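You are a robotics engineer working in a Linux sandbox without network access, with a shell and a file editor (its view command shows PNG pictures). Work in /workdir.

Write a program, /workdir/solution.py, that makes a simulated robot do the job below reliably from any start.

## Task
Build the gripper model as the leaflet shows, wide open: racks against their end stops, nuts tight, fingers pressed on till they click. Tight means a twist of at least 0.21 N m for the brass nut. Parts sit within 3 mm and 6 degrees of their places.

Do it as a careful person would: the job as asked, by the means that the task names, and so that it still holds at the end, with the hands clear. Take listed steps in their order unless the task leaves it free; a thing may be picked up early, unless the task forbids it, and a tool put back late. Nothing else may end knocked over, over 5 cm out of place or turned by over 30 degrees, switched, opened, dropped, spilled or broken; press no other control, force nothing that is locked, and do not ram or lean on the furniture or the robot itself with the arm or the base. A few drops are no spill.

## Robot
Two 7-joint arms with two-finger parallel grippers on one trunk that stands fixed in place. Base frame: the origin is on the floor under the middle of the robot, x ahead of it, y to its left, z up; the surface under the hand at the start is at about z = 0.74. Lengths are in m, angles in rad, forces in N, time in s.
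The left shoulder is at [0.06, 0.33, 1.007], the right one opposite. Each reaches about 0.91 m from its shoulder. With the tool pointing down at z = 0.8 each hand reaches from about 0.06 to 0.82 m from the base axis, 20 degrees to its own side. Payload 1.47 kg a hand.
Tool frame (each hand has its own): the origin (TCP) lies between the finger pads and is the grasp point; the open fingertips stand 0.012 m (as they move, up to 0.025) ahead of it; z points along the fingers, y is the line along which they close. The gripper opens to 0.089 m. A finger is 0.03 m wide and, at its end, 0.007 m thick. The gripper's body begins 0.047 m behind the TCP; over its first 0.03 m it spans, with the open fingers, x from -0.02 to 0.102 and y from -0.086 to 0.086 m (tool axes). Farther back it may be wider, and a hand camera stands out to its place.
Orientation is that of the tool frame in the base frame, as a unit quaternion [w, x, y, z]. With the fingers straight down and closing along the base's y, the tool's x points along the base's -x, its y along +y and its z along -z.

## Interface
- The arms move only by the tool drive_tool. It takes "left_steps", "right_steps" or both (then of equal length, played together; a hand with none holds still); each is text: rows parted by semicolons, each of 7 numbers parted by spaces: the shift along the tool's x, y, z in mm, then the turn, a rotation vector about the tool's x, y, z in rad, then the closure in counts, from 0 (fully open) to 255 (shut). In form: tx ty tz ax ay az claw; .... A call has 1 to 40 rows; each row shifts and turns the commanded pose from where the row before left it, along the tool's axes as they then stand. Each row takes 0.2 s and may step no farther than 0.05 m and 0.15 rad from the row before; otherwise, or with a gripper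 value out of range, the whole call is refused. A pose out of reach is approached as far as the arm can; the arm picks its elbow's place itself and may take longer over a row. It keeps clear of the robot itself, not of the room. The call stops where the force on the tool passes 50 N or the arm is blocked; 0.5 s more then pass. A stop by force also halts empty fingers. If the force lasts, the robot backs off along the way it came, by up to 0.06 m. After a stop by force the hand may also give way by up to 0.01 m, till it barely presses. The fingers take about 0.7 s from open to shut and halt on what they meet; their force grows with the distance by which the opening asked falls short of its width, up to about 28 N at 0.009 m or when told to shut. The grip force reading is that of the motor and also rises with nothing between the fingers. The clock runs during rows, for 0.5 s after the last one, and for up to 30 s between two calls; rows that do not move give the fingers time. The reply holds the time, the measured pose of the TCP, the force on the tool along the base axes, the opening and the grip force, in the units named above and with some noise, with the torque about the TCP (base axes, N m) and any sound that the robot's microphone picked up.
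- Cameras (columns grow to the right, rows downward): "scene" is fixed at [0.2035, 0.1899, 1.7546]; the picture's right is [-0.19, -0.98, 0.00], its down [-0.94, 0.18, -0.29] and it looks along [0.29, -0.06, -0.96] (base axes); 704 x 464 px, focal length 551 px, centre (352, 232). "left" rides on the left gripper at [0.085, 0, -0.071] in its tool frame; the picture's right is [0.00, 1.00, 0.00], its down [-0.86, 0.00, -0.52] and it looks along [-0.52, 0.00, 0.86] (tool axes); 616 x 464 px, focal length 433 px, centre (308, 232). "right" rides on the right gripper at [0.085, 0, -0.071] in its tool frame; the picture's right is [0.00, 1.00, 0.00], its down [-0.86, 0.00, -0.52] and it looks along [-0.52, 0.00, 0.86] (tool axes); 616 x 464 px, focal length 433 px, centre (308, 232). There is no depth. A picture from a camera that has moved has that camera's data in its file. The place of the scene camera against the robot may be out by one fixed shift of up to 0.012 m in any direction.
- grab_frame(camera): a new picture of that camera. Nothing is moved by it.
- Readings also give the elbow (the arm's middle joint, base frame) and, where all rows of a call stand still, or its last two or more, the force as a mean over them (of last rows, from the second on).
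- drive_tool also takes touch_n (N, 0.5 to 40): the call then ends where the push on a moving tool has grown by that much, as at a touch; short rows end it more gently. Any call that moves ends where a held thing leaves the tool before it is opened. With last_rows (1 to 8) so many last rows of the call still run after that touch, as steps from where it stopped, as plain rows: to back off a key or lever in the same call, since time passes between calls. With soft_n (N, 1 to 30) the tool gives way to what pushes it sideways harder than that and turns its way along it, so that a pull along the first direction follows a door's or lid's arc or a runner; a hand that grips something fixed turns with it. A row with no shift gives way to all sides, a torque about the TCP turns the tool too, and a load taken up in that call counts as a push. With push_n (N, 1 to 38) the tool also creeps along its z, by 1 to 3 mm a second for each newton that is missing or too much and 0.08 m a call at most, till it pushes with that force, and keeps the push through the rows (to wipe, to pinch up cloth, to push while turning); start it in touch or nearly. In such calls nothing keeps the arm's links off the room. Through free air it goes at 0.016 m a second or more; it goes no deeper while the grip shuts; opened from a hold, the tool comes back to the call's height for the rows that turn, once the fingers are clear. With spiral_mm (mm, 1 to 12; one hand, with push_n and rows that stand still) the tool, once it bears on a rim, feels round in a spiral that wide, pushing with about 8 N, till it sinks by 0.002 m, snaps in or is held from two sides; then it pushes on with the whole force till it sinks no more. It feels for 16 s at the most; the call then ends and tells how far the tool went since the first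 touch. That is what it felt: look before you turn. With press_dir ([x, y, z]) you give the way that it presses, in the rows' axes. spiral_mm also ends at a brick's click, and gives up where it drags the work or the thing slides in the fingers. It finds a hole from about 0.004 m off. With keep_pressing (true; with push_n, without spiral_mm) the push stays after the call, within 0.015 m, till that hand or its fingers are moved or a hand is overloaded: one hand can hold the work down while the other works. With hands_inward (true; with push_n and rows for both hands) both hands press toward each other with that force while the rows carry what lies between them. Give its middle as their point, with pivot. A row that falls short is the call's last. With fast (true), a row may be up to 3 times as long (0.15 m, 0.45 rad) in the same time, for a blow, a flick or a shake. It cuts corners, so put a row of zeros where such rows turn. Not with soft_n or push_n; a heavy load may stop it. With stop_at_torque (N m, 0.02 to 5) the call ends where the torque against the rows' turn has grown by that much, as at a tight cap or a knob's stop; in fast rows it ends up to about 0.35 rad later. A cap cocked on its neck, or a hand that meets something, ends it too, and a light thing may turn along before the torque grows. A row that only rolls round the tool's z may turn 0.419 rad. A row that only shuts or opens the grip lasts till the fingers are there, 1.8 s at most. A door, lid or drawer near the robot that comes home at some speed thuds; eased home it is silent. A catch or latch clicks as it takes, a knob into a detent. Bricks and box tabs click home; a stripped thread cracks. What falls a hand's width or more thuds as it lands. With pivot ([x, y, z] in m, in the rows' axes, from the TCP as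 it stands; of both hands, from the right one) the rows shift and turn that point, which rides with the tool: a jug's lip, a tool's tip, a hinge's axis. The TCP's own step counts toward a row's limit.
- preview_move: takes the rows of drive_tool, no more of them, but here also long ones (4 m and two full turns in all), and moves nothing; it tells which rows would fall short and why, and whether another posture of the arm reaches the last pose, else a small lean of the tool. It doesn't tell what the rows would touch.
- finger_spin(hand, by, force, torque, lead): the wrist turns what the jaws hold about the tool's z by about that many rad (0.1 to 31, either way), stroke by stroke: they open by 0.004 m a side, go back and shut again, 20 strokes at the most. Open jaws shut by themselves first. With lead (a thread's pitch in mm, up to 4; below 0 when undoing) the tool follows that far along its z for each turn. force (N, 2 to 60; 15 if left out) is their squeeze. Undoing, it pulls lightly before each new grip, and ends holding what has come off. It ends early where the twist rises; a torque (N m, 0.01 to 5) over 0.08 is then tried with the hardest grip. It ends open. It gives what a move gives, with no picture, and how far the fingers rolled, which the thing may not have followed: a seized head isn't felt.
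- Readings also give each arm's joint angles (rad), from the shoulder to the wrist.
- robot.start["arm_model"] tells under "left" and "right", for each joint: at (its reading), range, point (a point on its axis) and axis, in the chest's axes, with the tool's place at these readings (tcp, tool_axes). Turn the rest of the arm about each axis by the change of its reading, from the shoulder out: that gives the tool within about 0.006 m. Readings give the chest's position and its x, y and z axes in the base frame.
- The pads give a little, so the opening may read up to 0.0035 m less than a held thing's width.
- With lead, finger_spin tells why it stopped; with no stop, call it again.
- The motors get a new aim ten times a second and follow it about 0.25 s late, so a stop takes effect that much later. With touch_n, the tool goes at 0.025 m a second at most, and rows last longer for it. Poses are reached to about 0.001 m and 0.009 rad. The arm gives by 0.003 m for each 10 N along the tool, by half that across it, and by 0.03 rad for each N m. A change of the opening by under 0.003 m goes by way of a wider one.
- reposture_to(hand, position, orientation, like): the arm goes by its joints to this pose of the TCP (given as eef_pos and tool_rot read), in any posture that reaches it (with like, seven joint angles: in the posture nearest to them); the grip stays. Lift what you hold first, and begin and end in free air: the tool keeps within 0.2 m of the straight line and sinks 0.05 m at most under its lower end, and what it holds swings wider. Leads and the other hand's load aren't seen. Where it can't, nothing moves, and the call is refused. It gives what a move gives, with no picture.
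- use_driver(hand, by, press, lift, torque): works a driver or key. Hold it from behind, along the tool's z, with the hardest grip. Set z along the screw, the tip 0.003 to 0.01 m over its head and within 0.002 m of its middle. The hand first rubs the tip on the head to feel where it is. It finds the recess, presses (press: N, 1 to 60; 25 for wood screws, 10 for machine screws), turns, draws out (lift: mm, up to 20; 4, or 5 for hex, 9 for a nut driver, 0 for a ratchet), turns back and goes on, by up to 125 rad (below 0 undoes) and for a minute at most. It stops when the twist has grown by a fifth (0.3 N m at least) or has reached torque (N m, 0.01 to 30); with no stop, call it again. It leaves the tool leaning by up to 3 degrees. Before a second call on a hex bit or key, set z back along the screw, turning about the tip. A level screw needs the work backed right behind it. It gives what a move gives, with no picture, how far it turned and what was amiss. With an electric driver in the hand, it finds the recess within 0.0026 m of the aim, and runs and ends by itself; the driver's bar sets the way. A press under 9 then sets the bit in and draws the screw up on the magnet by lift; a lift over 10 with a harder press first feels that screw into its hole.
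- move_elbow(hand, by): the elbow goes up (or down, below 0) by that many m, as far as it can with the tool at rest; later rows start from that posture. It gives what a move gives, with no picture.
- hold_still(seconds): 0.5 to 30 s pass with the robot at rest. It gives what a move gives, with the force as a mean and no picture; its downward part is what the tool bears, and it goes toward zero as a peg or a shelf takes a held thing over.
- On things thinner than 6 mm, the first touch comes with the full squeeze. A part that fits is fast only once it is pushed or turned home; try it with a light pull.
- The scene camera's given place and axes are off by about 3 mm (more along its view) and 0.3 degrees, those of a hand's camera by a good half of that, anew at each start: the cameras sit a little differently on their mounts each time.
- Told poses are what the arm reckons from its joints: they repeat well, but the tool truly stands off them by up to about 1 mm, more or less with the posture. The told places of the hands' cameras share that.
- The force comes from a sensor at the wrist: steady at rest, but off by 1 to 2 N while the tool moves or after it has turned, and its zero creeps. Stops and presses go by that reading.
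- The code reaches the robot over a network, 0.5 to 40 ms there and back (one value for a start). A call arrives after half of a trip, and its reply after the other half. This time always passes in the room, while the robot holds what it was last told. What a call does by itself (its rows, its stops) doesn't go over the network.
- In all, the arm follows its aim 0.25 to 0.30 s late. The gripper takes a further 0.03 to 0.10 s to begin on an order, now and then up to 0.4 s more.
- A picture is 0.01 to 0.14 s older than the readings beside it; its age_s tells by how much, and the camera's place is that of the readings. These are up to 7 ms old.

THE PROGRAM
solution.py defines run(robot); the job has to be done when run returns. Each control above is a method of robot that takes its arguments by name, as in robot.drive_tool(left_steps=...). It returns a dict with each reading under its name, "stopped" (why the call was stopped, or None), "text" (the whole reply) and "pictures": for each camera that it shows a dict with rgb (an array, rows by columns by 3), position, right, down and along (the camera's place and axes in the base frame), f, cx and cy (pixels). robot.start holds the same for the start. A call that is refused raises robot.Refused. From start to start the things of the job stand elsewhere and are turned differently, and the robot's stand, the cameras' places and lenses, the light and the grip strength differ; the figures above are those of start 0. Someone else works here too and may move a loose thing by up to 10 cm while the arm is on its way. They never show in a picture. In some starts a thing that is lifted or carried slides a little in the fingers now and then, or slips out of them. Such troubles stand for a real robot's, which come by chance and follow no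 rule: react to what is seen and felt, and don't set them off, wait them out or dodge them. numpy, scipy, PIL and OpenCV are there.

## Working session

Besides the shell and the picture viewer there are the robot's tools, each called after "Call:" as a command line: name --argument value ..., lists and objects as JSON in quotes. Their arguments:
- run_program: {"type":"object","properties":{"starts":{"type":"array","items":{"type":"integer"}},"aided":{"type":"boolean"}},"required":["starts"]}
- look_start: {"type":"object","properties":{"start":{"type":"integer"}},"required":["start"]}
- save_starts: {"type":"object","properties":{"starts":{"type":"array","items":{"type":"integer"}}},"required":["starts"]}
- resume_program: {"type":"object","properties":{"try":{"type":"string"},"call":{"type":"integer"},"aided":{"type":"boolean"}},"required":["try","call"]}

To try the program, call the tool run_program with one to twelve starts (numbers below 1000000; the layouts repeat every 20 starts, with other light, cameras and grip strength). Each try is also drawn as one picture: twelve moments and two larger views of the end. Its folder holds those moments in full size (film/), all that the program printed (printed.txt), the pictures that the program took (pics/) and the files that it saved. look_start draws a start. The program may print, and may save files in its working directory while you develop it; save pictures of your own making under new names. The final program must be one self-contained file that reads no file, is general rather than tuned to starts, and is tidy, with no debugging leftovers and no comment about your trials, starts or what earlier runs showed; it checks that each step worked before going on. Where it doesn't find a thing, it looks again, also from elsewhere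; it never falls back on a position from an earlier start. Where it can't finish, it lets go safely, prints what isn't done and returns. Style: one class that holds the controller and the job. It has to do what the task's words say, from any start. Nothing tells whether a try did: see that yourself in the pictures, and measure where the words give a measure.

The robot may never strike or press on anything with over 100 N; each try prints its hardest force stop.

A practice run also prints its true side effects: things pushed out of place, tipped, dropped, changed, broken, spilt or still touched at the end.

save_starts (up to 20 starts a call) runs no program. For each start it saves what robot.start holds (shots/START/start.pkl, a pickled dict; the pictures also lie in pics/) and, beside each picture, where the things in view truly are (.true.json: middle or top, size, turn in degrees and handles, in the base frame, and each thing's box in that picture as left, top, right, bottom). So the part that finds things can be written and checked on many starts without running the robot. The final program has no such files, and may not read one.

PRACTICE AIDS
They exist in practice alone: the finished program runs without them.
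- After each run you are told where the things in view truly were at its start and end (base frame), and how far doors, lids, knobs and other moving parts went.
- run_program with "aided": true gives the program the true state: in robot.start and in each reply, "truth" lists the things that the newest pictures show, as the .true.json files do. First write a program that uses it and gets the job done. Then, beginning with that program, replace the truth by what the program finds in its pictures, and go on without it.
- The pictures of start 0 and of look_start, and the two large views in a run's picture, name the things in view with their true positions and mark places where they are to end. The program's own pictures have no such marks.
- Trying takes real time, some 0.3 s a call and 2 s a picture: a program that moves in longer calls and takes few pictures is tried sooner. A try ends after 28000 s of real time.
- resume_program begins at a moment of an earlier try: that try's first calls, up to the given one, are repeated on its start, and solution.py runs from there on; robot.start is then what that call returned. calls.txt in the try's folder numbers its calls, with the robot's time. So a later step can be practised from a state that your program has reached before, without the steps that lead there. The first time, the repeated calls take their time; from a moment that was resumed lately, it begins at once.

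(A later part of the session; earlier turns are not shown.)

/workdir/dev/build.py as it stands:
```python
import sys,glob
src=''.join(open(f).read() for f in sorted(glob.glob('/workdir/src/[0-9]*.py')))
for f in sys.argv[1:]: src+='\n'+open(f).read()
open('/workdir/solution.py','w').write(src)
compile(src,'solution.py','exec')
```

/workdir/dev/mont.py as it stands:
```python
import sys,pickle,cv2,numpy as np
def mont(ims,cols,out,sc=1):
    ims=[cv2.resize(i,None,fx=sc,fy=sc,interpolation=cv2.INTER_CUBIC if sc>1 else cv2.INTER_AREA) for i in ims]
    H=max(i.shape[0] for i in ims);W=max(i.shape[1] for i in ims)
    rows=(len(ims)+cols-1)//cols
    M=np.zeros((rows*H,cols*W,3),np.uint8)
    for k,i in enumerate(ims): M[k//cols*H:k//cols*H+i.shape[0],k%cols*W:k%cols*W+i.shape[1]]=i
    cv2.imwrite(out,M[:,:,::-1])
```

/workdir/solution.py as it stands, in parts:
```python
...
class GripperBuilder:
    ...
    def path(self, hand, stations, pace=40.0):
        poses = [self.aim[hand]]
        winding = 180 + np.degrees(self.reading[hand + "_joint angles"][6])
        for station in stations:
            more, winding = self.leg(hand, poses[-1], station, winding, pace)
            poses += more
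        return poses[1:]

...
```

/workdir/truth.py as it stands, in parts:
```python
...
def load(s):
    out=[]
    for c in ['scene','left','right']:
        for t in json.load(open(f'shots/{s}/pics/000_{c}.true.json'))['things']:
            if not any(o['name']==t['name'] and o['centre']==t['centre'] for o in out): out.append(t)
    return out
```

Call:
run_program --starts '[20,22,23,24,25,26,27,28,29,30]' --aided true

```text
start 20: the program ran to its end; ended at 26 s after 16 calls; force stops 0; side effects: none; picture: runs/008_start20/film.png
truly, at the start (base frame, m): gripper housing middle [0.396, 0.054, 0.79], turned 3.0 degrees; thrust ring middle [0.634, 0.168, 0.756], turned -85.0 degrees; pinion middle [0.591, -0.211, 0.76], turned -139.0 degrees; cover plate middle [0.541, 0.149, 0.756], turned -14.0 degrees; guide bar middle [0.315, 0.203, 0.75], turned 96.0 degrees; gear rack middle [0.538, 0.31, 0.77], turned -88.0 degrees; finger pad middle [0.522, 0.436, 0.747], turned 101.0 degrees; guide bar middle [0.564, 0.017, 0.76], turned 173.0 degrees; gear rack middle [0.538, -0.11, 0.77], turned 87.0 degrees; finger pad middle [0.647, -0.133, 0.763], turned -103.0 degrees; brass nut middle [0.351, 0.373, 0.759], turned -122.0 degrees; gripper finger middle [0.469, 0.381, 0.777], turned -148.0 degrees; brass nut middle [0.354, -0.171, 0.759], turned 162.0 degrees; gripper finger middle [0.511, -0.246, 0.765], turned -108.0 degrees; gripper kit board middle [0.5, 0.1, 0.746], turned -90.0 degrees
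truly, at the end (base frame, m): gripper housing middle [0.396, 0.054, 0.79], turned 3.0 degrees; thrust ring middle [0.634, 0.168, 0.756], turned -85.0 degrees; pinion middle [0.591, -0.211, 0.76], turned -139.0 degrees; cover plate middle [0.541, 0.149, 0.756], turned -14.0 degrees; guide bar middle [0.315, 0.203, 0.75], turned 96.0 degrees; gear rack middle [0.538, 0.31, 0.77], turned -88.0 degrees; finger pad middle [0.522, 0.436, 0.747], turned 101.0 degrees; guide bar middle [0.564, 0.017, 0.76], turned 173.0 degrees; gear rack middle [0.538, -0.11, 0.77], turned 87.0 degrees; finger pad middle [0.647, -0.133, 0.763], turned -103.0 degrees; brass nut middle [0.351, 0.373, 0.759], turned -122.0 degrees; gripper finger middle [0.469, 0.381, 0.777], turned -148.0 degrees; brass nut middle [0.354, -0.171, 0.759], turned 162.0 degrees; gripper finger middle [0.511, -0.246, 0.765], turned -108.0 degrees; yellow plug middle [0.577, 0.477, 0.746], turned -11.0 degrees; yellow plug middle [0.612, 0.477, 0.746], turned -42.0 degrees
left [0.302, -0.688, -0.457, 2.557, -0.332, 0.695, 0.056]
right [-0.005, -0.586, 0.347, 2.52, 0.023, 0.663, 0.328]

start 22: the program ran to its end; ended at 26 s after 16 calls; force stops 0; side effects: none; picture: runs/008_start22/film.png
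truly, at the start (base frame, m): gripper housing middle [0.475, 0.05, 0.791], turned -90.0 degrees; thrust ring middle [0.307, 0.079, 0.744], turned -126.0 degrees; pinion middle [0.493, -0.291, 0.748], turned 180.0 degrees; cover plate middle [0.611, 0.013, 0.756], turned -44.0 degrees; guide bar middle [0.619, 0.165, 0.76], turned 50.0 degrees; gear rack middle [0.577, 0.276, 0.77], turned 8.0 degrees; finger pad middle [0.371, 0.35, 0.763], turned 12.0 degrees; guide bar middle [0.612, -0.223, 0.76], turned 116.0 degrees; gear rack middle [0.538, -0.16, 0.77], turned 87.0 degrees; finger pad middle [0.578, -0.068, 0.763], turned 13.0 degrees; brass nut middle [0.338, 0.301, 0.75], turned 143.0 degrees; gripper finger middle [0.507, 0.362, 0.777], turned 110.0 degrees; brass nut middle [0.33, -0.246, 0.747], turned -32.0 degrees; gripper finger middle [0.428, -0.269, 0.777], turned 122.0 degrees; gripper kit board middle [0.5, 0.05, 0.746], turned -90.0 degrees; yellow plug middle [0.577, 0.427, 0.746], turned -11.0 degrees
truly, at the end (base frame, m): gripper housing middle [0.475, 0.05, 0.791], turned -90.0 degrees; pinion middle [0.493, -0.291, 0.748], turned 180.0 degrees; cover plate middle [0.611, 0.013, 0.756], turned -44.0 degrees; guide bar middle [0.619, 0.165, 0.76], turned 50.0 degrees; gear rack middle [0.577, 0.276, 0.77], turned 8.0 degrees; finger pad middle [0.371, 0.35, 0.763], turned 12.0 degrees; guide bar middle [0.612, -0.223, 0.76], turned 116.0 degrees; gear rack middle [0.538, -0.16, 0.77], turned 87.0 degrees; finger pad middle [0.578, -0.068, 0.763], turned 13.0 degrees; brass nut middle [0.338, 0.301, 0.75], turned 143.0 degrees; gripper finger middle [0.507, 0.362, 0.777], turned 110.0 degrees; brass nut middle [0.33, -0.246, 0.747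], turned -32.0 degrees; gripper finger middle [0.428, -0.269, 0.777], turned 122.0 degrees; yellow plug middle [0.577, 0.427, 0.746], turned -11.0 degrees; yellow plug middle [0.612, 0.427, 0.746], turned -42.0 degrees; yellow lead middle [0.595, 0.545, 0.742]
left [-0.18, -0.651, 0.105, 2.588, 0.169, 0.663, -0.183]
right [0.044, -0.62, 0.178, 2.566, -0.012, 0.653, 0.223]

start 23: the program ran to its end; ended at 26 s after 16 calls; force stops 0; side effects: none; picture: runs/008_start23/film.png
truly, at the start (base frame, m): gripper housing middle [0.338, 0.076, 0.791], turned 90.0 degrees; thrust ring middle [0.216, 0.357, 0.744], turned 28.0 degrees; pinion middle [0.303, -0.173, 0.76], turned -35.0 degrees; cover plate middle [0.525, 0.017, 0.756], turned -28.0 degrees; guide bar middle [0.471, 0.241, 0.76], turned -151.0 degrees; gear rack middle [0.422, 0.358, 0.77], turned 85.0 degrees; finger pad middle [0.221, 0.076, 0.747], turned 19.0 degrees; guide bar middle [0.548, -0.231, 0.76], turned 3.0 degrees; gear rack middle [0.428, -0.149, 0.77], turned -79.0 degrees; finger pad middle [0.218, -0.046, 0.751], turned 58.0 degrees; brass nut middle [0.302, 0.39, 0.747], turned -154.0 degrees; gripper finger middle [0.345, 0.25, 0.777], turned 99.0 degrees; brass nut middle [0.238, -0.218, 0.75], turned 104.0 degrees; gripper finger middle [0.366, -0.257, 0.777], turned 21.0 degrees; gripper kit board middle [0.4, 0.05, 0.746], turned -90.0 degrees; gripper leaflet middle [0.711, 0.063, 0.873], turned -88.0 degrees
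truly, at the end (base frame, m): gripper housing middle [0.338, 0.076, 0.791], turned 90.0 degrees; thrust ring middle [0.216, 0.357, 0.744], turned 28.0 degrees; pinion middle [0.303, -0.173, 0.76], turned -35.0 degrees; cover plate middle [0.525, 0.017, 0.756], turned -28.0 degrees; guide bar middle [0.471, 0.241, 0.76], turned -151.0 degrees; gear rack middle [0.422, 0.358, 0.77], turned 85.0 degrees; finger pad middle [0.221, 0.076, 0.747], turned 19.0 degrees; guide bar middle [0.548, -0.231, 0.76], turned 3.0 degrees; gear rack middle [0.428, -0.149, 0.77], turned -79.0 degrees; finger pad middle [0.218, -0.046, 0.751], turned 58.0 degrees; brass nut middle [0.302, 0.39, 0.747], turned -154.0 degrees; gripper finger middle [0.345, 0.25, 0.777], turned 99.0 degrees; brass nut middle [0.238, -0.218, 0.75], turned 104.0 degrees; gripper finger middle [0.366, -0.257, 0.777], turned 21.0 degrees; yellow plug middle [0.477, 0.427, 0.746], turned -11.0 degrees; yellow plug middle [0.512, 0.427, 0.746], turned -42.0 degrees
left [-0.093, -1.096, -0.002, 2.794, 0.061, 0.906, -0.12]
right [0.421, -1.026, -0.04, 2.759, -0.291, 0.92, 0.508]

start 24: the program ran to its end; ended at 26 s after 16 calls; force stops 0; side effects: none; picture: runs/008_start24/film.png
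truly, at the start (base frame, m): gripper housing middle [0.425, 0.05, 0.791], turned -90.0 degrees; thrust ring middle [0.294, 0.028, 0.751], turned -79.0 degrees; pinion middle [0.585, -0.156, 0.76], turned 26.0 degrees; cover plate middle [0.575, -0.245, 0.756], turned -95.0 degrees; guide bar middle [0.349, 0.399, 0.748], turned 171.0 degrees; gear rack middle [0.523, 0.305, 0.77], turned 83.0 degrees; finger pad middle [0.386, 0.26, 0.763], turned 72.0 degrees; guide bar middle [0.389, -0.309, 0.748], turned 27.0 degrees; gear rack middle [0.497, -0.139, 0.77], turned 125.0 degrees; finger pad middle [0.283, -0.031, 0.751], turned -70.0 degrees; brass nut middle [0.313, 0.281, 0.759], turned 19.0 degrees; gripper finger middle [0.353, 0.339, 0.777], turned -23.0 degrees; brass nut middle [0.295, -0.282, 0.75], turned -128.0 degrees; gripper finger middle [0.402, -0.192, 0.777], turned 34.0 degrees; gripper kit board middle [0.45, 0.05, 0.746], turned -90.0 degrees; green t-shirt middle [0.64, -0.493, 0.765], its own corners (two of the hem, then the upper outer ends) [[0.678, -0.508, 0.742], [0.637, -0.458, 0.779], [0.618, -0.386, 0.758], [0.692, -0.598, 0.741]], the middle of its top edge [0.521, -0.44, 0.745], 23% lying open
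truly, at the end (base frame, m): gripper housing middle [0.425, 0.05, 0.791], turned -90.0 degrees; thrust ring middle [0.294, 0.028, 0.751], turned -79.0 degrees; pinion middle [0.585, -0.156, 0.76], turned 26.0 degrees; cover plate middle [0.575, -0.245, 0.756], turned -95.0 degrees; guide bar middle [0.349, 0.399, 0.748], turned 171.0 degrees; gear rack middle [0.523, 0.305, 0.77], turned 83.0 degrees; finger pad middle [0.386, 0.26, 0.763], turned 72.0 degrees; guide bar middle [0.389, -0.309, 0.748], turned 27.0 degrees; gear rack middle [0.497, -0.139, 0.77], turned 125.0 degrees; finger pad middle [0.283, -0.031, 0.751], turned -70.0 degrees; brass nut middle [0.313, 0.281, 0.759], turned 19.0 degrees; gripper finger middle [0.353, 0.339, 0.777], turned -23.0 degrees; brass nut middle [0.295, -0.282, 0.75], turned -128.0 degrees; gripper finger middle [0.402, -0.192, 0.777], turned 34.0 degrees; yellow plug middle [0.527, 0.427, 0.746], turned -11.0 degrees; yellow plug middle [0.562, 0.427, 0.746], turned -42.0 degrees
left [-0.101, -0.859, 0.017, 2.7, 0.087, 0.763, -0.129]
right [0.244, -0.81, 0.04, 2.67, -0.168, 0.766, 0.375]

start 25: the program ran to its end; ended at 26 s after 16 calls; force stops 0; side effects: none; picture: runs/008_start25/film.png
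truly, at the start (base frame, m): gripper housing middle [0.307, -0.022, 0.791], turned 70.0 degrees; thrust ring middle [0.248, 0.305, 0.744], turned 125.0 degrees; pinion middle [0.369, -0.22, 0.76], turned 77.0 degrees; cover plate middle [0.508, -0.05, 0.756], turned -2.0 degrees; guide bar middle [0.513, 0.043, 0.76], turned 16.0 degrees; gear rack middle [0.427, 0.268, 0.77], turned 65.0 degrees; finger pad middle [0.564, 0.147, 0.751], turned 153.0 degrees; guide bar middle [0.414, -0.155, 0.76], turned 179.0 degrees; gear rack middle [0.471, -0.297, 0.77], turned -108.0 degrees; finger pad middle [0.56, -0.303, 0.751], turned -12.0 degrees; brass nut middle [0.3, 0.15, 0.759], turned 32.0 degrees; gripper finger middle [0.361, 0.211, 0.777], turned -95.0 degrees; brass nut middle [0.266, -0.273, 0.759], turned 39.0 degrees; gripper finger middle [0.348, -0.344, 0.777], turned -99.0 degrees; gripper kit board middle [0.4, -0.05, 0.746], turned -90.0 degrees; gripper leaflet middle [0.698, 0.011, 0.873], turned -90.0 degrees
truly, at the end (base frame, m): gripper housing middle [0.307, -0.022, 0.791], turned 70.0 degrees; thrust ring middle [0.248, 0.305, 0.744], turned 125.0 degrees; pinion middle [0.369, -0.22, 0.76], turned 77.0 degrees; cover plate middle [0.508, -0.05, 0.756], turned -2.0 degrees; guide bar middle [0.513, 0.043, 0.76], turned 16.0 degrees; gear rack middle [0.427, 0.268, 0.77], turned 65.0 degrees; finger pad middle [0.564, 0.147, 0.751], turned 153.0 degrees; guide bar middle [0.414, -0.155, 0.76], turned 179.0 degrees; gear rack middle [0.471, -0.297, 0.77], turned -108.0 degrees; finger pad middle [0.56, -0.303, 0.751], turned -12.0 degrees; brass nut middle [0.3, 0.15, 0.759], turned 32.0 degrees; gripper finger middle [0.361, 0.211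, 0.777], turned -95.0 degrees; brass nut middle [0.266, -0.273, 0.759], turned 39.0 degrees; gripper finger middle [0.348, -0.344, 0.777], turned -99.0 degrees; yellow lead middle [0.495, 0.445, 0.742]; yellow plug middle [0.477, 0.327, 0.746], turned -11.0 degrees
left [-0.113, -1.107, 0.363, 2.759, 0.316, 0.923, 0.021]
right [0.37, -1.162, -0.339, 2.775, -0.463, 0.99, 0.3]

start 26: the program ran to its end; ended at 26 s after 16 calls; force stops 0; side effects: none; picture: runs/008_start26/film.png
truly, at the start (base frame, m): gripper housing middle [0.423, 0.028, 0.791], turned -94.0 degrees; thrust ring middle [0.42, 0.18, 0.756], turned -16.0 degrees; pinion middle [0.297, -0.234, 0.76], turned 129.0 degrees; cover plate middle [0.304, 0.244, 0.756], turned -178.0 degrees; guide bar middle [0.522, 0.277, 0.76], turned 70.0 degrees; gear rack middle [0.438, 0.26, 0.77], turned -88.0 degrees; finger pad middle [0.486, 0.155, 0.763], turned -152.0 degrees; guide bar middle [0.262, -0.106, 0.76], turned 156.0 degrees; gear rack middle [0.461, -0.132, 0.77], turned 165.0 degrees; finger pad middle [0.238, 0.076, 0.751], turned -30.0 degrees; brass nut middle [0.285, 0.334, 0.759], turned 14.0 degrees; gripper finger middle [0.368, 0.388, 0.772], turned -102.0 degrees; brass nut middle [0.228, -0.227, 0.747], turned -138.0 degrees; gripper finger middle [0.361, -0.26, 0.777], turned 177.0 degrees; gripper kit board middle [0.4, 0.05, 0.746], turned -90.0 degrees; gripper leaflet middle [0.693, 0.044, 0.873], turned -93.0 degrees
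truly, at the end (base frame, m): gripper housing middle [0.423, 0.028, 0.791], turned -94.0 degrees; thrust ring middle [0.42, 0.18, 0.756], turned -16.0 degrees; pinion middle [0.297, -0.234, 0.76], turned 129.0 degrees; cover plate middle [0.304, 0.244, 0.756], turned -178.0 degrees; guide bar middle [0.522, 0.277, 0.76], turned 70.0 degrees; gear rack middle [0.438, 0.26, 0.77], turned -88.0 degrees; finger pad middle [0.486, 0.155, 0.763], turned -152.0 degrees; guide bar middle [0.262, -0.106, 0.76], turned 156.0 degrees; gear rack middle [0.461, -0.132, 0.77], turned 165.0 degrees; finger pad middle [0.238, 0.076, 0.751], turned -30.0 degrees; brass nut middle [0.285, 0.334, 0.759], turned 14.0 degrees; gripper finger middle [0.368, 0.388, 0.772], turned -102.0 degrees; brass nut middle [0.228, -0.227, 0.747], turned -138.0 degrees; gripper finger middle [0.361, -0.26, 0.777], turned 177.0 degrees; yellow plug middle [0.477, 0.427, 0.746], turned -11.0 degrees; yellow plug middle [0.512, 0.427, 0.746], turned -42.0 degrees
left [0.134, -1.108, -0.176, 2.787, -0.201, 0.92, 0.089]
right [0.061, -1.056, 0.236, 2.765, 0.11, 0.89, 0.185]

start 27: the program ran to its end; ended at 26 s after 16 calls; force stops 0; side effects: none; picture: runs/008_start27/film.png
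truly, at the start (base frame, m): gripper housing middle [0.475, 0.15, 0.791], turned -90.0 degrees; thrust ring middle [0.32, 0.376, 0.744], turned -128.0 degrees; pinion middle [0.345, 0.167, 0.758], turned -138.0 degrees; cover plate middle [0.615, 0.068, 0.756], turned 3.0 degrees; guide bar middle [0.573, 0.457, 0.76], turned -4.0 degrees; gear rack middle [0.475, 0.479, 0.77], turned 98.0 degrees; finger pad middle [0.498, 0.031, 0.763], turned -152.0 degrees; guide bar middle [0.627, -0.132, 0.76], turned 83.0 degrees; gear rack middle [0.538, -0.06, 0.77], turned 87.0 degrees; finger pad middle [0.487, -0.21, 0.751], turned -17.0 degrees; brass nut middle [0.351, 0.441, 0.759], turned 90.0 degrees; gripper finger middle [0.454, 0.377, 0.777], turned -29.0 degrees; brass nut middle [0.337, -0.128, 0.75], turned -20.0 degrees; gripper finger middle [0.45, -0.139, 0.777], turned -26.0 degrees; gripper kit board middle [0.5, 0.15, 0.746], turned -90.0 degrees
truly, at the end (base frame, m): gripper housing middle [0.475, 0.15, 0.791], turned -90.0 degrees; thrust ring middle [0.32, 0.376, 0.744], turned -128.0 degrees; pinion middle [0.345, 0.167, 0.758], turned -138.0 degrees; cover plate middle [0.615, 0.068, 0.756], turned 3.0 degrees; guide bar middle [0.573, 0.457, 0.76], turned -4.0 degrees; gear rack middle [0.475, 0.479, 0.77], turned 98.0 degrees; finger pad middle [0.498, 0.031, 0.763], turned -152.0 degrees; guide bar middle [0.627, -0.132, 0.76], turned 83.0 degrees; gear rack middle [0.538, -0.06, 0.77], turned 87.0 degrees; finger pad middle [0.487, -0.21, 0.751], turned -17.0 degrees; brass nut middle [0.351, 0.441, 0.759], turned 90.0 degrees; gripper finger middle [0.454, 0.377, 0.777], turned -29.0 degrees; brass nut middle [0.337, -0.128, 0.75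], turned -20.0 degrees; gripper finger middle [0.45, -0.139, 0.777], turned -26.0 degrees; yellow plug middle [0.577, 0.527, 0.746], turned -11.0 degrees; yellow plug middle [0.612, 0.527, 0.746], turned -42.0 degrees
left [-0.093, -0.578, -0.234, 2.525, 0.059, 0.661, -0.363]
right [0.014, -0.52, 0.443, 2.449, -0.026, 0.672, 0.475]

start 28: the program ran to its end; ended at 26 s after 16 calls; force stops 0; side effects: none; picture: runs/008_start28/film.png
truly, at the start (base frame, m): gripper housing middle [0.475, 0.15, 0.791], turned -90.0 degrees; thrust ring middle [0.344, 0.124, 0.751], turned 90.0 degrees; pinion middle [0.377, -0.09, 0.76], turned 88.0 degrees; cover plate middle [0.62, 0.078, 0.756], turned -125.0 degrees; guide bar middle [0.665, 0.319, 0.748], turned 92.0 degrees; gear rack middle [0.597, 0.369, 0.77], turned -57.0 degrees; finger pad middle [0.378, 0.26, 0.763], turned -50.0 degrees; guide bar middle [0.646, -0.147, 0.76], turned 157.0 degrees; gear rack middle [0.538, -0.06, 0.77], turned 87.0 degrees; finger pad middle [0.637, 0.233, 0.763], turned 148.0 degrees; brass nut middle [0.356, 0.416, 0.759], turned 63.0 degrees; gripper finger middle [0.456, 0.389, 0.777], turned -52.0 degrees; brass nut middle [0.353, -0.189, 0.747], turned 157.0 degrees; gripper finger middle [0.493, -0.153, 0.777], turned 152.0 degrees; gripper kit board middle [0.5, 0.15, 0.746], turned -90.0 degrees
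truly, at the end (base frame, m): gripper housing middle [0.475, 0.15, 0.791], turned -90.0 degrees; thrust ring middle [0.344, 0.124, 0.751], turned 90.0 degrees; pinion middle [0.377, -0.09, 0.76], turned 88.0 degrees; cover plate middle [0.62, 0.078, 0.756], turned -125.0 degrees; guide bar middle [0.665, 0.319, 0.748], turned 92.0 degrees; gear rack middle [0.597, 0.369, 0.77], turned -57.0 degrees; finger pad middle [0.378, 0.26, 0.763], turned -50.0 degrees; guide bar middle [0.646, -0.147, 0.76], turned 157.0 degrees; gear rack middle [0.538, -0.06, 0.77], turned 87.0 degrees; finger pad middle [0.637, 0.233, 0.763], turned 148.0 degrees; brass nut middle [0.356, 0.416, 0.759], turned 63.0 degrees; gripper finger middle [0.456, 0.389, 0.777], turned -52.0 degrees; brass nut middle [0.353, -0.189, 0.747], turned 157.0 degrees; gripper finger middle [0.493, -0.153, 0.777], turned 152.0 degrees; yellow plug middle [0.577, 0.527, 0.746], turned -11.0 degrees; yellow plug middle [0.612, 0.527, 0.746], turned -42.0 degrees
left [0.019, -0.597, -0.335, 2.525, -0.045, 0.663, -0.283]
right [-0.105, -0.55, 0.548, 2.443, 0.082, 0.679, 0.393]

start 29: the program ran to its end; ended at 26 s after 16 calls; force stops 0; side effects: none; picture: runs/008_start29/film.png
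truly, at the start (base frame, m): gripper housing middle [0.475, 0.1, 0.791], turned -90.0 degrees; thrust ring middle [0.329, 0.201, 0.744], turned 44.0 degrees; pinion middle [0.485, -0.241, 0.754], turned 99.0 degrees; cover plate middle [0.598, 0.054, 0.756], turned 13.0 degrees; guide bar middle [0.603, 0.258, 0.76], turned 72.0 degrees; gear rack middle [0.594, 0.42, 0.77], turned 53.0 degrees; finger pad middle [0.421, -0.008, 0.763], turned 112.0 degrees; guide bar middle [0.649, -0.13, 0.76], turned 112.0 degrees; gear rack middle [0.538, -0.11, 0.77], turned 87.0 degrees; finger pad middle [0.322, -0.023, 0.751], turned -109.0 degrees; brass nut middle [0.354, 0.447, 0.747], turned -71.0 degrees; gripper finger middle [0.445, 0.328, 0.777], turned 34.0 degrees; brass nut middle [0.332, -0.141, 0.747], turned 48.0 degrees; gripper finger middle [0.46, -0.167, 0.777], turned 2.0 degrees; gripper kit board middle [0.5, 0.1, 0.746], turned -90.0 degrees; yellow plug middle [0.577, 0.477, 0.746], turned -11.0 degrees
truly, at the end (base frame, m): gripper housing middle [0.475, 0.1, 0.791], turned -90.0 degrees; thrust ring middle [0.329, 0.201, 0.744], turned 44.0 degrees; pinion middle [0.485, -0.241, 0.754], turned 99.0 degrees; cover plate middle [0.598, 0.054, 0.756], turned 13.0 degrees; guide bar middle [0.603, 0.258, 0.76], turned 72.0 degrees; gear rack middle [0.594, 0.42, 0.77], turned 53.0 degrees; finger pad middle [0.421, -0.008, 0.763], turned 112.0 degrees; guide bar middle [0.649, -0.13, 0.76], turned 112.0 degrees; gear rack middle [0.538, -0.11, 0.77], turned 87.0 degrees; finger pad middle [0.322, -0.023, 0.751], turned -109.0 degrees; brass nut middle [0.354, 0.447, 0.747], turned -71.0 degrees; gripper finger middle [0.445, 0.328, 0.777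], turned 34.0 degrees; brass nut middle [0.332, -0.141, 0.747], turned 48.0 degrees; gripper finger middle [0.46, -0.167, 0.777], turned 2.0 degrees; yellow plug middle [0.577, 0.477, 0.746], turned -11.0 degrees; yellow plug middle [0.612, 0.477, 0.746], turned -42.0 degrees
left [0.178, -0.66, -0.351, 2.569, -0.208, 0.668, -0.033]
right [0.286, -0.55, 0.084, 2.512, -0.229, 0.681, 0.513]

start 30: the program ran to its end; ended at 26 s after 16 calls; force stops 0; side effects: none; picture: runs/008_start30/film.png
truly, at the start (base frame, m): gripper housing middle [0.359, 0.108, 0.79], turned -2.0 degrees; thrust ring middle [0.281, 0.261, 0.744], turned 89.0 degrees; pinion middle [0.564, -0.013, 0.76], turned 49.0 degrees; cover plate middle [0.504, 0.215, 0.756], turned -93.0 degrees; guide bar middle [0.587, 0.31, 0.76], turned -66.0 degrees; gear rack middle [0.553, 0.413, 0.77], turned 5.0 degrees; finger pad middle [0.319, 0.325, 0.763], turned -34.0 degrees; guide bar middle [0.565, -0.219, 0.76], turned -62.0 degrees; gear rack middle [0.488, -0.11, 0.77], turned 87.0 degrees; finger pad middle [0.372, -0.076, 0.763], turned -179.0 degrees; brass nut middle [0.383, 0.395, 0.759], turned -139.0 degrees; gripper finger middle [0.45, 0.417, 0.777], turned 167.0 degrees; brass nut middle [0.396, -0.12, 0.759], turned 155.0 degrees; gripper finger middle [0.457, -0.193, 0.777], turned 19.0 degrees; yellow plug middle [0.527, 0.477, 0.746], turned -11.0 degrees; yellow plug middle [0.562, 0.477, 0.746], turned -42.0 degrees
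truly, at the end (base frame, m): gripper housing middle [0.359, 0.108, 0.79], turned -2.0 degrees; thrust ring middle [0.281, 0.261, 0.744], turned 89.0 degrees; pinion middle [0.564, -0.013, 0.76], turned 49.0 degrees; cover plate middle [0.504, 0.215, 0.756], turned -93.0 degrees; guide bar middle [0.587, 0.31, 0.76], turned -66.0 degrees; gear rack middle [0.553, 0.413, 0.77], turned 5.0 degrees; finger pad middle [0.319, 0.325, 0.763], turned -34.0 degrees; guide bar middle [0.565, -0.219, 0.76], turned -62.0 degrees; gear rack middle [0.488, -0.11, 0.77], turned 87.0 degrees; finger pad middle [0.372, -0.076, 0.763], turned -179.0 degrees; brass nut middle [0.383, 0.395, 0.759], turned -139.0 degrees; gripper finger middle [0.45, 0.417, 0.777], turned 167.0 degrees; brass nut middle [0.396, -0.12, 0.759], turned 155.0 degrees; gripper finger middle [0.457, -0.193, 0.777], turned 19.0 degrees; yellow plug middle [0.527, 0.477, 0.746], turned -11.0 degrees; yellow plug middle [0.562, 0.477, 0.746], turned -42.0 degrees
left [0.314, -0.92, -0.471, 2.66, -0.447, 0.826, 0.127]
right [-0.169, -0.848, 0.524, 2.616, 0.332, 0.782, 0.124]
```

Call:
run_program --starts '[31,32,33,34,35,36,37,38,39]' --aided true

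```text
start 31: the program ran to its end; ended at 26 s after 16 calls; force stops 0; side effects: none; picture: runs/009_start31/film.png
truly, at the start (base frame, m): gripper housing middle [0.375, 0.1, 0.791], turned -90.0 degrees; thrust ring middle [0.41, 0.23, 0.756], turned 37.0 degrees; pinion middle [0.277, -0.094, 0.76], turned 157.0 degrees; cover plate middle [0.525, 0.06, 0.756], turned 163.0 degrees; guide bar middle [0.548, 0.261, 0.76], turned -112.0 degrees; gear rack middle [0.438, 0.309, 0.77], turned -88.0 degrees; finger pad middle [0.364, 0.223, 0.763], turned -153.0 degrees; guide bar middle [0.505, -0.24, 0.748], turned 5.0 degrees; gear rack middle [0.436, -0.123, 0.77], turned 132.0 degrees; finger pad middle [0.365, -0.009, 0.763], turned -97.0 degrees; brass nut middle [0.295, 0.327, 0.759], turned 69.0 degrees; gripper finger middle [0.399, 0.401, 0.777], turned 4.0 degrees; brass nut middle [0.279, -0.217, 0.759], turned -159.0 degrees; gripper finger middle [0.332, -0.147, 0.777], turned -174.0 degrees; gripper kit board middle [0.4, 0.1, 0.746], turned -90.0 degrees; gripper leaflet middle [0.713, 0.187, 0.873], turned -95.0 degrees
truly, at the end (base frame, m): gripper housing middle [0.375, 0.1, 0.791], turned -90.0 degrees; thrust ring middle [0.41, 0.23, 0.756], turned 37.0 degrees; pinion middle [0.277, -0.094, 0.76], turned 157.0 degrees; cover plate middle [0.525, 0.06, 0.756], turned 163.0 degrees; guide bar middle [0.548, 0.261, 0.76], turned -112.0 degrees; gear rack middle [0.438, 0.309, 0.77], turned -88.0 degrees; finger pad middle [0.364, 0.223, 0.763], turned -153.0 degrees; brass nut middle [0.295, 0.327, 0.759], turned 69.0 degrees; gripper finger middle [0.399, 0.401, 0.777], turned 4.0 degrees; brass nut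 middle [0.279, -0.217, 0.759], turned -159.0 degrees; gripper finger middle [0.332, -0.147, 0.777], turned -174.0 degrees; yellow plug middle [0.477, 0.477, 0.746], turned -11.0 degrees; yellow plug middle [0.512, 0.477, 0.746], turned -42.0 degrees; red plug middle [0.548, 0.477, 0.746], turned -84.0 degrees; yellow lead middle [0.495, 0.594, 0.742]; red plug middle [0.582, 0.477, 0.746], turned -4.0 degrees
left [0.241, -1.155, -0.419, 2.761, -0.436, 0.963, 0.108]
right [0.028, -1.018, 0.417, 2.712, 0.223, 0.883, 0.258]

start 32: the program ran to its end; ended at 26 s after 16 calls; force stops 0; side effects: none; picture: runs/009_start32/film.png
truly, at the start (base frame, m): gripper housing middle [0.491, -0.016, 0.791], turned -47.0 degrees; thrust ring middle [0.437, 0.125, 0.756], turned 29.0 degrees; pinion middle [0.435, -0.35, 0.748], turned 112.0 degrees; cover plate middle [0.674, 0.084, 0.756], turned 133.0 degrees; guide bar middle [0.581, 0.332, 0.759], turned -162.0 degrees; gear rack middle [0.588, 0.21, 0.77], turned -88.0 degrees; finger pad middle [0.679, 0.308, 0.763], turned 155.0 degrees; guide bar middle [0.669, -0.041, 0.76], turned -113.0 degrees; gear rack middle [0.588, -0.21, 0.77], turned 87.0 degrees; finger pad middle [0.586, -0.354, 0.751], turned -140.0 degrees; brass nut middle [0.433, 0.33, 0.753], turned 8.0 degrees; gripper finger middle [0.511, 0.261, 0.777], turned -95.0 degrees; brass nut middle [0.383, -0.25, 0.747], turned 77.0 degrees; gripper finger middle [0.522, -0.254, 0.777], turned -67.0 degrees; gripper kit board middle [0.55, 0.0, 0.746], turned -90.0 degrees; yellow plug middle [0.627, 0.377, 0.747], turned 128.0 degrees
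truly, at the end (base frame, m): gripper housing middle [0.491, -0.016, 0.791], turned -47.0 degrees; cover plate middle [0.674, 0.084, 0.756], turned 133.0 degrees; guide bar middle [0.581, 0.332, 0.759], turned -162.0 degrees; gear rack middle [0.588, 0.21, 0.77], turned -88.0 degrees; finger pad middle [0.679, 0.308, 0.763], turned 155.0 degrees; brass nut middle [0.433, 0.33, 0.753], turned 8.0 degrees; gripper finger middle [0.511, 0.261, 0.777], turned -95.0 degrees; yellow plug middle [0.627, 0.377, 0.747], turned 128.0 degrees; yellow lead middle [0.645, 0.495, 0.742]
left [-0.182, -0.466, 0.239, 2.454, 0.124, 0.604, -0.023]
right [0.232, -0.456, -0.145, 2.454, -0.187, 0.604, 0.211]

start 33: the program ran to its end; ended at 26 s after 16 calls; force stops 0; side effects: none; picture: runs/009_start33/film.png
truly, at the start (base frame, m): gripper housing middle [0.412, 0.073, 0.791], turned -45.0 degrees; thrust ring middle [0.587, 0.354, 0.756], turned -130.0 degrees; pinion middle [0.373, -0.161, 0.76], turned 86.0 degrees; cover plate middle [0.597, 0.103, 0.756], turned 161.0 degrees; guide bar middle [0.641, 0.239, 0.76], turned -61.0 degrees; gear rack middle [0.529, 0.261, 0.77], turned -132.0 degrees; finger pad middle [0.404, 0.261, 0.763], turned 68.0 degrees; guide bar middle [0.632, -0.09, 0.76], turned 67.0 degrees; gear rack middle [0.538, -0.16, 0.77], turned 87.0 degrees; finger pad middle [0.356, -0.297, 0.747], turned 107.0 degrees; brass nut middle [0.388, 0.367, 0.759], turned 30.0 degrees; gripper finger middle [0.517, 0.414, 0.751], turned -52.0 degrees; brass nut middle [0.465, -0.135, 0.759], turned 139.0 degrees; gripper finger middle [0.484, -0.211, 0.777], turned 95.0 degrees; gripper kit board middle [0.5, 0.05, 0.746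], turned -90.0 degrees; yellow plug middle [0.577, 0.427, 0.746], turned -11.0 degrees
truly, at the end (base frame, m): gripper housing middle [0.412, 0.073, 0.791], turned -45.0 degrees; thrust ring middle [0.587, 0.354, 0.756], turned -130.0 degrees; pinion middle [0.373, -0.161, 0.76], turned 86.0 degrees; cover plate middle [0.597, 0.103, 0.756], turned 161.0 degrees; guide bar middle [0.641, 0.239, 0.76], turned -61.0 degrees; gear rack middle [0.529, 0.261, 0.77], turned -132.0 degrees; finger pad middle [0.404, 0.261, 0.763], turned 68.0 degrees; guide bar middle [0.632, -0.09, 0.76], turned 67.0 degrees; gear rack middle [0.538, -0.16, 0.77], turned 87.0 degrees; finger pad middle [0.356, -0.297, 0.747], turned 107.0 degrees; brass nut middle [0.388, 0.367, 0.759], turned 30.0 degrees; gripper finger middle [0.517, 0.414, 0.751], turned -52.0 degrees; brass nut middle [0.465, -0.135, 0.759], turned 139.0 degrees; gripper finger middle [0.484, -0.211, 0.777], turned 95.0 degrees; yellow plug middle [0.577, 0.427, 0.746], turned -11.0 degrees; yellow plug middle [0.612, 0.427, 0.746], turned -42.0 degrees
left [-0.218, -0.651, 0.138, 2.583, 0.211, 0.672, -0.215]
right [0.298, -0.609, -0.052, 2.555, -0.253, 0.681, 0.398]

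start 34: the program ran to its end; ended at 26 s after 16 calls; force stops 0; side effects: none; picture: runs/009_start34/film.png
truly, at the start (base frame, m): gripper housing middle [0.475, 0.0, 0.791], turned -90.0 degrees; thrust ring middle [0.366, 0.097, 0.756], turned 69.0 degrees; pinion middle [0.442, -0.187, 0.76], turned -42.0 degrees; cover plate middle [0.624, 0.045, 0.756], turned -137.0 degrees; guide bar middle [0.504, 0.347, 0.748], turned 15.0 degrees; gear rack middle [0.598, 0.249, 0.77], turned 54.0 degrees; finger pad middle [0.514, 0.113, 0.763], turned -36.0 degrees; guide bar middle [0.621, -0.092, 0.76], turned 46.0 degrees; gear rack middle [0.538, -0.21, 0.77], turned 87.0 degrees; finger pad middle [0.323, -0.039, 0.747], turned -19.0 degrees; brass nut middle [0.363, 0.264, 0.759], turned 11.0 degrees; gripper finger middle [0.465, 0.262, 0.777], turned -162.0 degrees; brass nut middle [0.326, -0.326, 0.747], turned 87.0 degrees; gripper finger middle [0.464, -0.356, 0.765], turned -115.0 degrees; gripper kit board middle [0.5, 0.0, 0.746], turned -90.0 degrees
truly, at the end (base frame, m): gripper housing middle [0.475, 0.0, 0.791], turned -90.0 degrees; thrust ring middle [0.366, 0.097, 0.756], turned 69.0 degrees; pinion middle [0.442, -0.187, 0.76], turned -42.0 degrees; cover plate middle [0.624, 0.045, 0.756], turned -137.0 degrees; guide bar middle [0.504, 0.347, 0.748], turned 15.0 degrees; gear rack middle [0.598, 0.249, 0.77], turned 54.0 degrees; finger pad middle [0.514, 0.113, 0.763], turned -36.0 degrees; guide bar middle [0.621, -0.092, 0.76], turned 46.0 degrees; gear rack middle [0.538, -0.21, 0.77], turned 87.0 degrees; finger pad middle [0.323, -0.039, 0.747], turned -19.0 degrees; brass nut middle [0.363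, 0.264, 0.759], turned 11.0 degrees; gripper finger middle [0.465, 0.262, 0.777], turned -162.0 degrees; brass nut middle [0.326, -0.326, 0.747], turned 87.0 degrees; gripper finger middle [0.464, -0.356, 0.765], turned -115.0 degrees; yellow plug middle [0.577, 0.377, 0.746], turned -11.0 degrees; yellow lead middle [0.595, 0.495, 0.742]
left [-0.031, -0.646, 0.105, 2.59, 0.052, 0.653, 0.038]
right [0.246, -0.653, -0.141, 2.587, -0.225, 0.674, 0.248]

start 35: the program ran to its end; ended at 26 s after 16 calls; force stops 0; side effects: none; picture: runs/009_start35/film.png
truly, at the start (base frame, m): gripper housing middle [0.51, -0.039, 0.791], turned 94.0 degrees; thrust ring middle [0.655, 0.342, 0.744], turned 43.0 degrees; pinion middle [0.5, -0.34, 0.754], turned 143.0 degrees; cover plate middle [0.673, -0.056, 0.756], turned -21.0 degrees; guide bar middle [0.459, 0.149, 0.76], turned -26.0 degrees; gear rack middle [0.595, 0.234, 0.77], turned 19.0 degrees; finger pad middle [0.386, -0.13, 0.751], turned 145.0 degrees; guide bar middle [0.651, 0.126, 0.76], turned -16.0 degrees; gear rack middle [0.588, -0.21, 0.77], turned 87.0 degrees; finger pad middle [0.38, -0.197, 0.751], turned 56.0 degrees; brass nut middle [0.425, 0.352, 0.747], turned -81.0 degrees; gripper finger middle [0.484, 0.342, 0.771], turned 59.0 degrees; brass nut middle [0.417, -0.273, 0.759], turned -26.0 degrees; gripper finger middle [0.494, -0.264, 0.777], turned 26.0 degrees; gripper kit board middle [0.55, 0.0, 0.746], turned -90.0 degrees; yellow plug middle [0.627, 0.377, 0.746], turned -11.0 degrees
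truly, at the end (base frame, m): gripper housing middle [0.51, -0.039, 0.791], turned 94.0 degrees; thrust ring middle [0.655, 0.342, 0.744], turned 43.0 degrees; pinion middle [0.5, -0.34, 0.754], turned 143.0 degrees; cover plate middle [0.673, -0.056, 0.756], turned -21.0 degrees; guide bar middle [0.459, 0.149, 0.76], turned -26.0 degrees; gear rack middle [0.595, 0.234, 0.77], turned 19.0 degrees; finger pad middle [0.386, -0.13, 0.751], turned 145.0 degrees; guide bar middle [0.651, 0.126, 0.76], turned -16.0 degrees; gear rack middle [0.588, -0.21, 0.77], turned 87.0 degrees; finger pad middle [0.38, -0.197, 0.751], turned 56.0 degrees; brass nut middle [0.425, 0.352, 0.747], turned -81.0 degrees; gripper finger middle [0.484, 0.342, 0.771], turned 59.0 degrees; brass nut middle [0.417, -0.273, 0.759], turned -26.0 degrees; gripper finger middle [0.494, -0.264, 0.777], turned 26.0 degrees; yellow plug middle [0.627, 0.377, 0.746], turned -11.0 degrees; yellow lead middle [0.645, 0.495, 0.742]
left [-0.38, -0.49, 0.419, 2.445, 0.291, 0.621, -0.145]
right [0.206, -0.456, -0.119, 2.456, -0.171, 0.604, 0.199]

start 36: the program ran to its end; ended at 26 s after 16 calls; force stops 0; side effects: none; picture: runs/009_start36/film.png
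truly, at the start (base frame, m): gripper housing middle [0.392, 0.014, 0.791], turned 103.0 degrees; thrust ring middle [0.269, -0.183, 0.744], turned -82.0 degrees; pinion middle [0.555, -0.325, 0.758], turned -25.0 degrees; cover plate middle [0.551, 0.04, 0.756], turned 172.0 degrees; guide bar middle [0.509, 0.314, 0.76], turned -32.0 degrees; gear rack middle [0.488, 0.21, 0.77], turned -88.0 degrees; finger pad middle [0.573, 0.153, 0.763], turned -72.0 degrees; guide bar middle [0.368, -0.183, 0.76], turned -140.0 degrees; gear rack middle [0.488, -0.21, 0.77], turned 87.0 degrees; finger pad middle [0.613, -0.132, 0.751], turned 71.0 degrees; brass nut middle [0.306, 0.28, 0.759], turned -65.0 degrees; gripper finger middle [0.399, 0.241, 0.777], turned 91.0 degrees; brass nut middle [0.336, -0.289, 0.759], turned 0.0 degrees; gripper finger middle [0.472, -0.363, 0.751], turned -170.0 degrees; gripper kit board middle [0.45, 0.0, 0.746], turned -90.0 degrees; yellow plug middle [0.527, 0.377, 0.746], turned -11.0 degrees
truly, at the end (base frame, m): gripper housing middle [0.392, 0.014, 0.791], turned 103.0 degrees; thrust ring middle [0.269, -0.183, 0.744], turned -82.0 degrees; cover plate middle [0.551, 0.04, 0.756], turned 172.0 degrees; guide bar middle [0.509, 0.314, 0.76], turned -32.0 degrees; gear rack middle [0.488, 0.21, 0.77], turned -88.0 degrees; finger pad middle [0.573, 0.153, 0.763], turned -72.0 degrees; guide bar middle [0.368, -0.183, 0.76], turned -140.0 degrees; gear rack middle [0.488, -0.21, 0.77], turned 87.0 degrees; brass nut middle [0.306, 0.28, 0.759], turned -65.0 degrees; gripper finger middle [0.399, 0.241, 0.777], turned 91.0 degrees; brass nut middle [0.336, -0.289, 0.759], turned 0.0 degrees; gripper finger middle [0.472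, -0.363, 0.751], turned -170.0 degrees; yellow plug middle [0.527, 0.377, 0.746], turned -11.0 degrees; yellow lead middle [0.545, 0.495, 0.742]; yellow plug middle [0.562, 0.377, 0.746], turned -42.0 degrees; red plug middle [0.597, 0.377, 0.746], turned -84.0 degrees
left [-0.094, -0.869, 0.173, 2.7, 0.152, 0.763, -0.026]
right [0.07, -0.862, 0.033, 2.707, -0.031, 0.754, 0.117]

start 37: the program ran to its end; ended at 26 s after 16 calls; force stops 0; side effects: none; picture: runs/009_start37/film.png
truly, at the start (base frame, m): gripper housing middle [0.448, 0.094, 0.791], turned 4.0 degrees; thrust ring middle [0.4, 0.362, 0.756], turned 43.0 degrees; pinion middle [0.387, -0.073, 0.76], turned 13.0 degrees; cover plate middle [0.619, -0.034, 0.756], turned -46.0 degrees; guide bar middle [0.587, 0.38, 0.759], turned 128.0 degrees; gear rack middle [0.538, 0.259, 0.77], turned -88.0 degrees; finger pad middle [0.333, 0.267, 0.751], turned -52.0 degrees; guide bar middle [0.557, -0.246, 0.76], turned -177.0 degrees; gear rack middle [0.538, -0.16, 0.77], turned 87.0 degrees; finger pad middle [0.393, -0.298, 0.751], turned 99.0 degrees; brass nut middle [0.335, 0.337, 0.747], turned -75.0 degrees; gripper finger middle [0.461, 0.311, 0.777], turned -95.0 degrees; brass nut middle [0.316, -0.232, 0.747], turned 58.0 degrees; gripper finger middle [0.383, -0.206, 0.777], turned 155.0 degrees; gripper kit board middle [0.5, 0.05, 0.746], turned -90.0 degrees
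truly, at the end (base frame, m): gripper housing middle [0.448, 0.094, 0.791], turned 4.0 degrees; thrust ring middle [0.4, 0.362, 0.756], turned 43.0 degrees; guide bar middle [0.587, 0.38, 0.759], turned 128.0 degrees; gear rack middle [0.538, 0.259, 0.77], turned -88.0 degrees; finger pad middle [0.333, 0.267, 0.751], turned -52.0 degrees; brass nut middle [0.335, 0.337, 0.747], turned -75.0 degrees; gripper finger middle [0.461, 0.311, 0.777], turned -95.0 degrees; yellow plug middle [0.577, 0.427, 0.746], turned -3.0 degrees; yellow plug middle [0.612, 0.427, 0.746], turned -42.0 degrees; yellow lead middle [0.595, 0.544, 0.742]; red plug middle [0.648, 0.427, 0.746], turned -84.0 degrees
left [0.033, -0.651, -0.086, 2.594, -0.04, 0.654, -0.024]
right [0.077, -0.618, 0.145, 2.566, -0.04, 0.66, 0.244]

start 38: the program ran to its end; ended at 26 s after 16 calls; force stops 0; side effects: none; picture: runs/009_start38/film.png
truly, at the start (base frame, m): gripper housing middle [0.483, -0.011, 0.791], turned 175.0 degrees; thrust ring middle [0.357, 0.238, 0.744], turned -41.0 degrees; pinion middle [0.392, 0.122, 0.757], turned 153.0 degrees; cover plate middle [0.678, 0.02, 0.756], turned 160.0 degrees; guide bar middle [0.727, 0.279, 0.75], turned -88.0 degrees; gear rack middle [0.588, 0.26, 0.77], turned -88.0 degrees; finger pad middle [0.547, 0.351, 0.763], turned -168.0 degrees; guide bar middle [0.648, -0.278, 0.759], turned -94.0 degrees; gear rack middle [0.609, -0.159, 0.77], turned 36.0 degrees; finger pad middle [0.383, -0.145, 0.751], turned -88.0 degrees; brass nut middle [0.389, 0.332, 0.75], turned 117.0 degrees; gripper finger middle [0.511, 0.311, 0.777], turned -95.0 degrees; brass nut middle [0.374, -0.264, 0.747], turned 40.0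 degrees; gripper finger middle [0.517, -0.218, 0.777], turned -122.0 degrees; gripper kit board middle [0.55, 0.05, 0.746], turned -90.0 degrees
truly, at the end (base frame, m): gripper housing middle [0.483, -0.011, 0.791], turned 175.0 degrees; thrust ring middle [0.357, 0.238, 0.744], turned -41.0 degrees; pinion middle [0.392, 0.122, 0.757], turned 153.0 degrees; cover plate middle [0.678, 0.02, 0.756], turned 160.0 degrees; guide bar middle [0.727, 0.279, 0.75], turned -88.0 degrees; gear rack middle [0.588, 0.26, 0.77], turned -88.0 degrees; finger pad middle [0.547, 0.351, 0.763], turned -168.0 degrees; guide bar middle [0.648, -0.278, 0.759], turned -94.0 degrees; gear rack middle [0.609, -0.159, 0.77], turned 36.0 degrees; finger pad middle [0.383, -0.145, 0.751], turned -88.0 degrees; brass nut middle [0.389, 0.332, 0.75], turned 117.0 degrees; gripper finger middle [0.511, 0.311, 0.777], turned -95.0 degrees; brass nut middle [0.374, -0.264, 0.747], turned 40.0 degrees; gripper finger middle [0.517, -0.218, 0.777], turned -122.0 degrees; yellow plug middle [0.627, 0.427, 0.746], turned -11.0 degrees
left [0.007, -0.452, -0.056, 2.454, 0.005, 0.597, -0.054]
right [0.209, -0.422, -0.005, 2.424, -0.188, 0.616, 0.328]

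start 39: the program ran to its end; ended at 26 s after 16 calls; force stops 0; side effects: none; picture: runs/009_start39/film.png
truly, at the start (base frame, m): gripper housing middle [0.438, 0.138, 0.79], turned 89.0 degrees; thrust ring middle [0.37, -0.074, 0.744], turned 109.0 degrees; pinion middle [0.467, 0.004, 0.76], turned -134.0 degrees; cover plate middle [0.663, 0.148, 0.756], turned -105.0 degrees; guide bar middle [0.689, 0.389, 0.76], turned -142.0 degrees; gear rack middle [0.584, 0.325, 0.77], turned -75.0 degrees; finger pad middle [0.692, 0.002, 0.763], turned 139.0 degrees; guide bar middle [0.554, 0.119, 0.76], turned -101.0 degrees; gear rack middle [0.594, -0.189, 0.77], turned -105.0 degrees; finger pad middle [0.507, -0.136, 0.763], turned -99.0 degrees; brass nut middle [0.41, 0.43, 0.752], turned 37.0 degrees; gripper finger middle [0.468, 0.415, 0.777], turned 38.0 degrees; brass nut middle [0.391, -0.208, 0.753], turned 159.0 degrees; gripper finger middle [0.471, -0.213, 0.777], turned 33.0 degrees; gripper kit board middle [0.55, 0.1, 0.746], turned -90.0 degrees
truly, at the end (base frame, m): gripper housing middle [0.438, 0.138, 0.79], turned 89.0 degrees; thrust ring middle [0.37, -0.074, 0.744], turned 109.0 degrees; pinion middle [0.467, 0.004, 0.76], turned -134.0 degrees; cover plate middle [0.663, 0.148, 0.756], turned -105.0 degrees; guide bar middle [0.689, 0.389, 0.76], turned -142.0 degrees; gear rack middle [0.584, 0.325, 0.77], turned -75.0 degrees; finger pad middle [0.692, 0.002, 0.763], turned 139.0 degrees; guide bar middle [0.554, 0.119, 0.76], turned -101.0 degrees; gear rack middle [0.594, -0.189, 0.77], turned -105.0 degrees; finger pad middle [0.507, -0.136, 0.763], turned -99.0 degrees; brass nut middle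 [0.41, 0.43, 0.752], turned 37.0 degrees; gripper finger middle [0.468, 0.415, 0.777], turned 38.0 degrees; brass nut middle [0.391, -0.208, 0.753], turned 159.0 degrees; gripper finger middle [0.471, -0.213, 0.777], turned 33.0 degrees; yellow plug middle [0.627, 0.477, 0.746], turned -11.0 degrees
left [-0.19, -0.428, 0.007, 2.433, 0.169, 0.609, -0.297]
right [0.002, -0.394, 0.304, 2.382, -0.079, 0.623, 0.365]
```

```bash
cd /workdir
python3 - <<'E'
import sys,glob;sys.path.insert(0,'dev')
from mont import *
D={int(f.split('start')[1][:2]):pickle.load(open(f,'rb')) for f in glob.glob('runs/00[789]_start*/shots.pkl')}
for s in sorted(D):
    B=[t for t in D[s]['things'] if 'board' in t['name']][0]['centre']
    print(s,[(np.round(np.array(t['centre'])-B,3)[:2].tolist(),t['yaw']) for t in D[s]['things'] if 'leaflet' in t['name']],end='; ')
ims=[D[s]['shots'][k]['pic']['rgb'] for s in (21,38) for k in (2,1,4,5)]+[D[s]['shots'][k]['pic']['rgb'] for s in (21,) for k in (0,3)]+[D[27]['shots'][1]['pic']['rgb'],D[39]['shots'][2]['pic']['rgb']]
mont(ims,4,'v/a.png',.75)
E
```

```text
20 [([0.296, 0.082], -83.0)]; 21 []; 22 [([0.315, 0.038], -83.0)]; 23 [([0.311, 0.013], -88.0)]; 24 [([0.318, 0.048], -83.0)]; 25 [([0.298, 0.061], -90.0)]; 26 [([0.293, -0.006], -93.0)]; 27 [([0.292, -0.015], -95.0)]; 28 [([0.305, 0.088], -87.0)]; 29 []; 30 [([0.308, 0.023], -93.0)]; 31 [([0.313, 0.087], -95.0)]; 32 [([0.316, -0.013], -90.0)]; 33 [([0.311, -0.003], -95.0)]; 34 [([0.322, 0.024], -88.0)]; 35 [([0.298, 0.032], -87.0)]; 36 [([0.312, 0.019], -90.0)]; 37 [([0.306, 0.008], -87.0)]; 38 [([0.316, 0.054], -81.0)]; 39 [([0.322, 0.065], -93.0)]; 
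```

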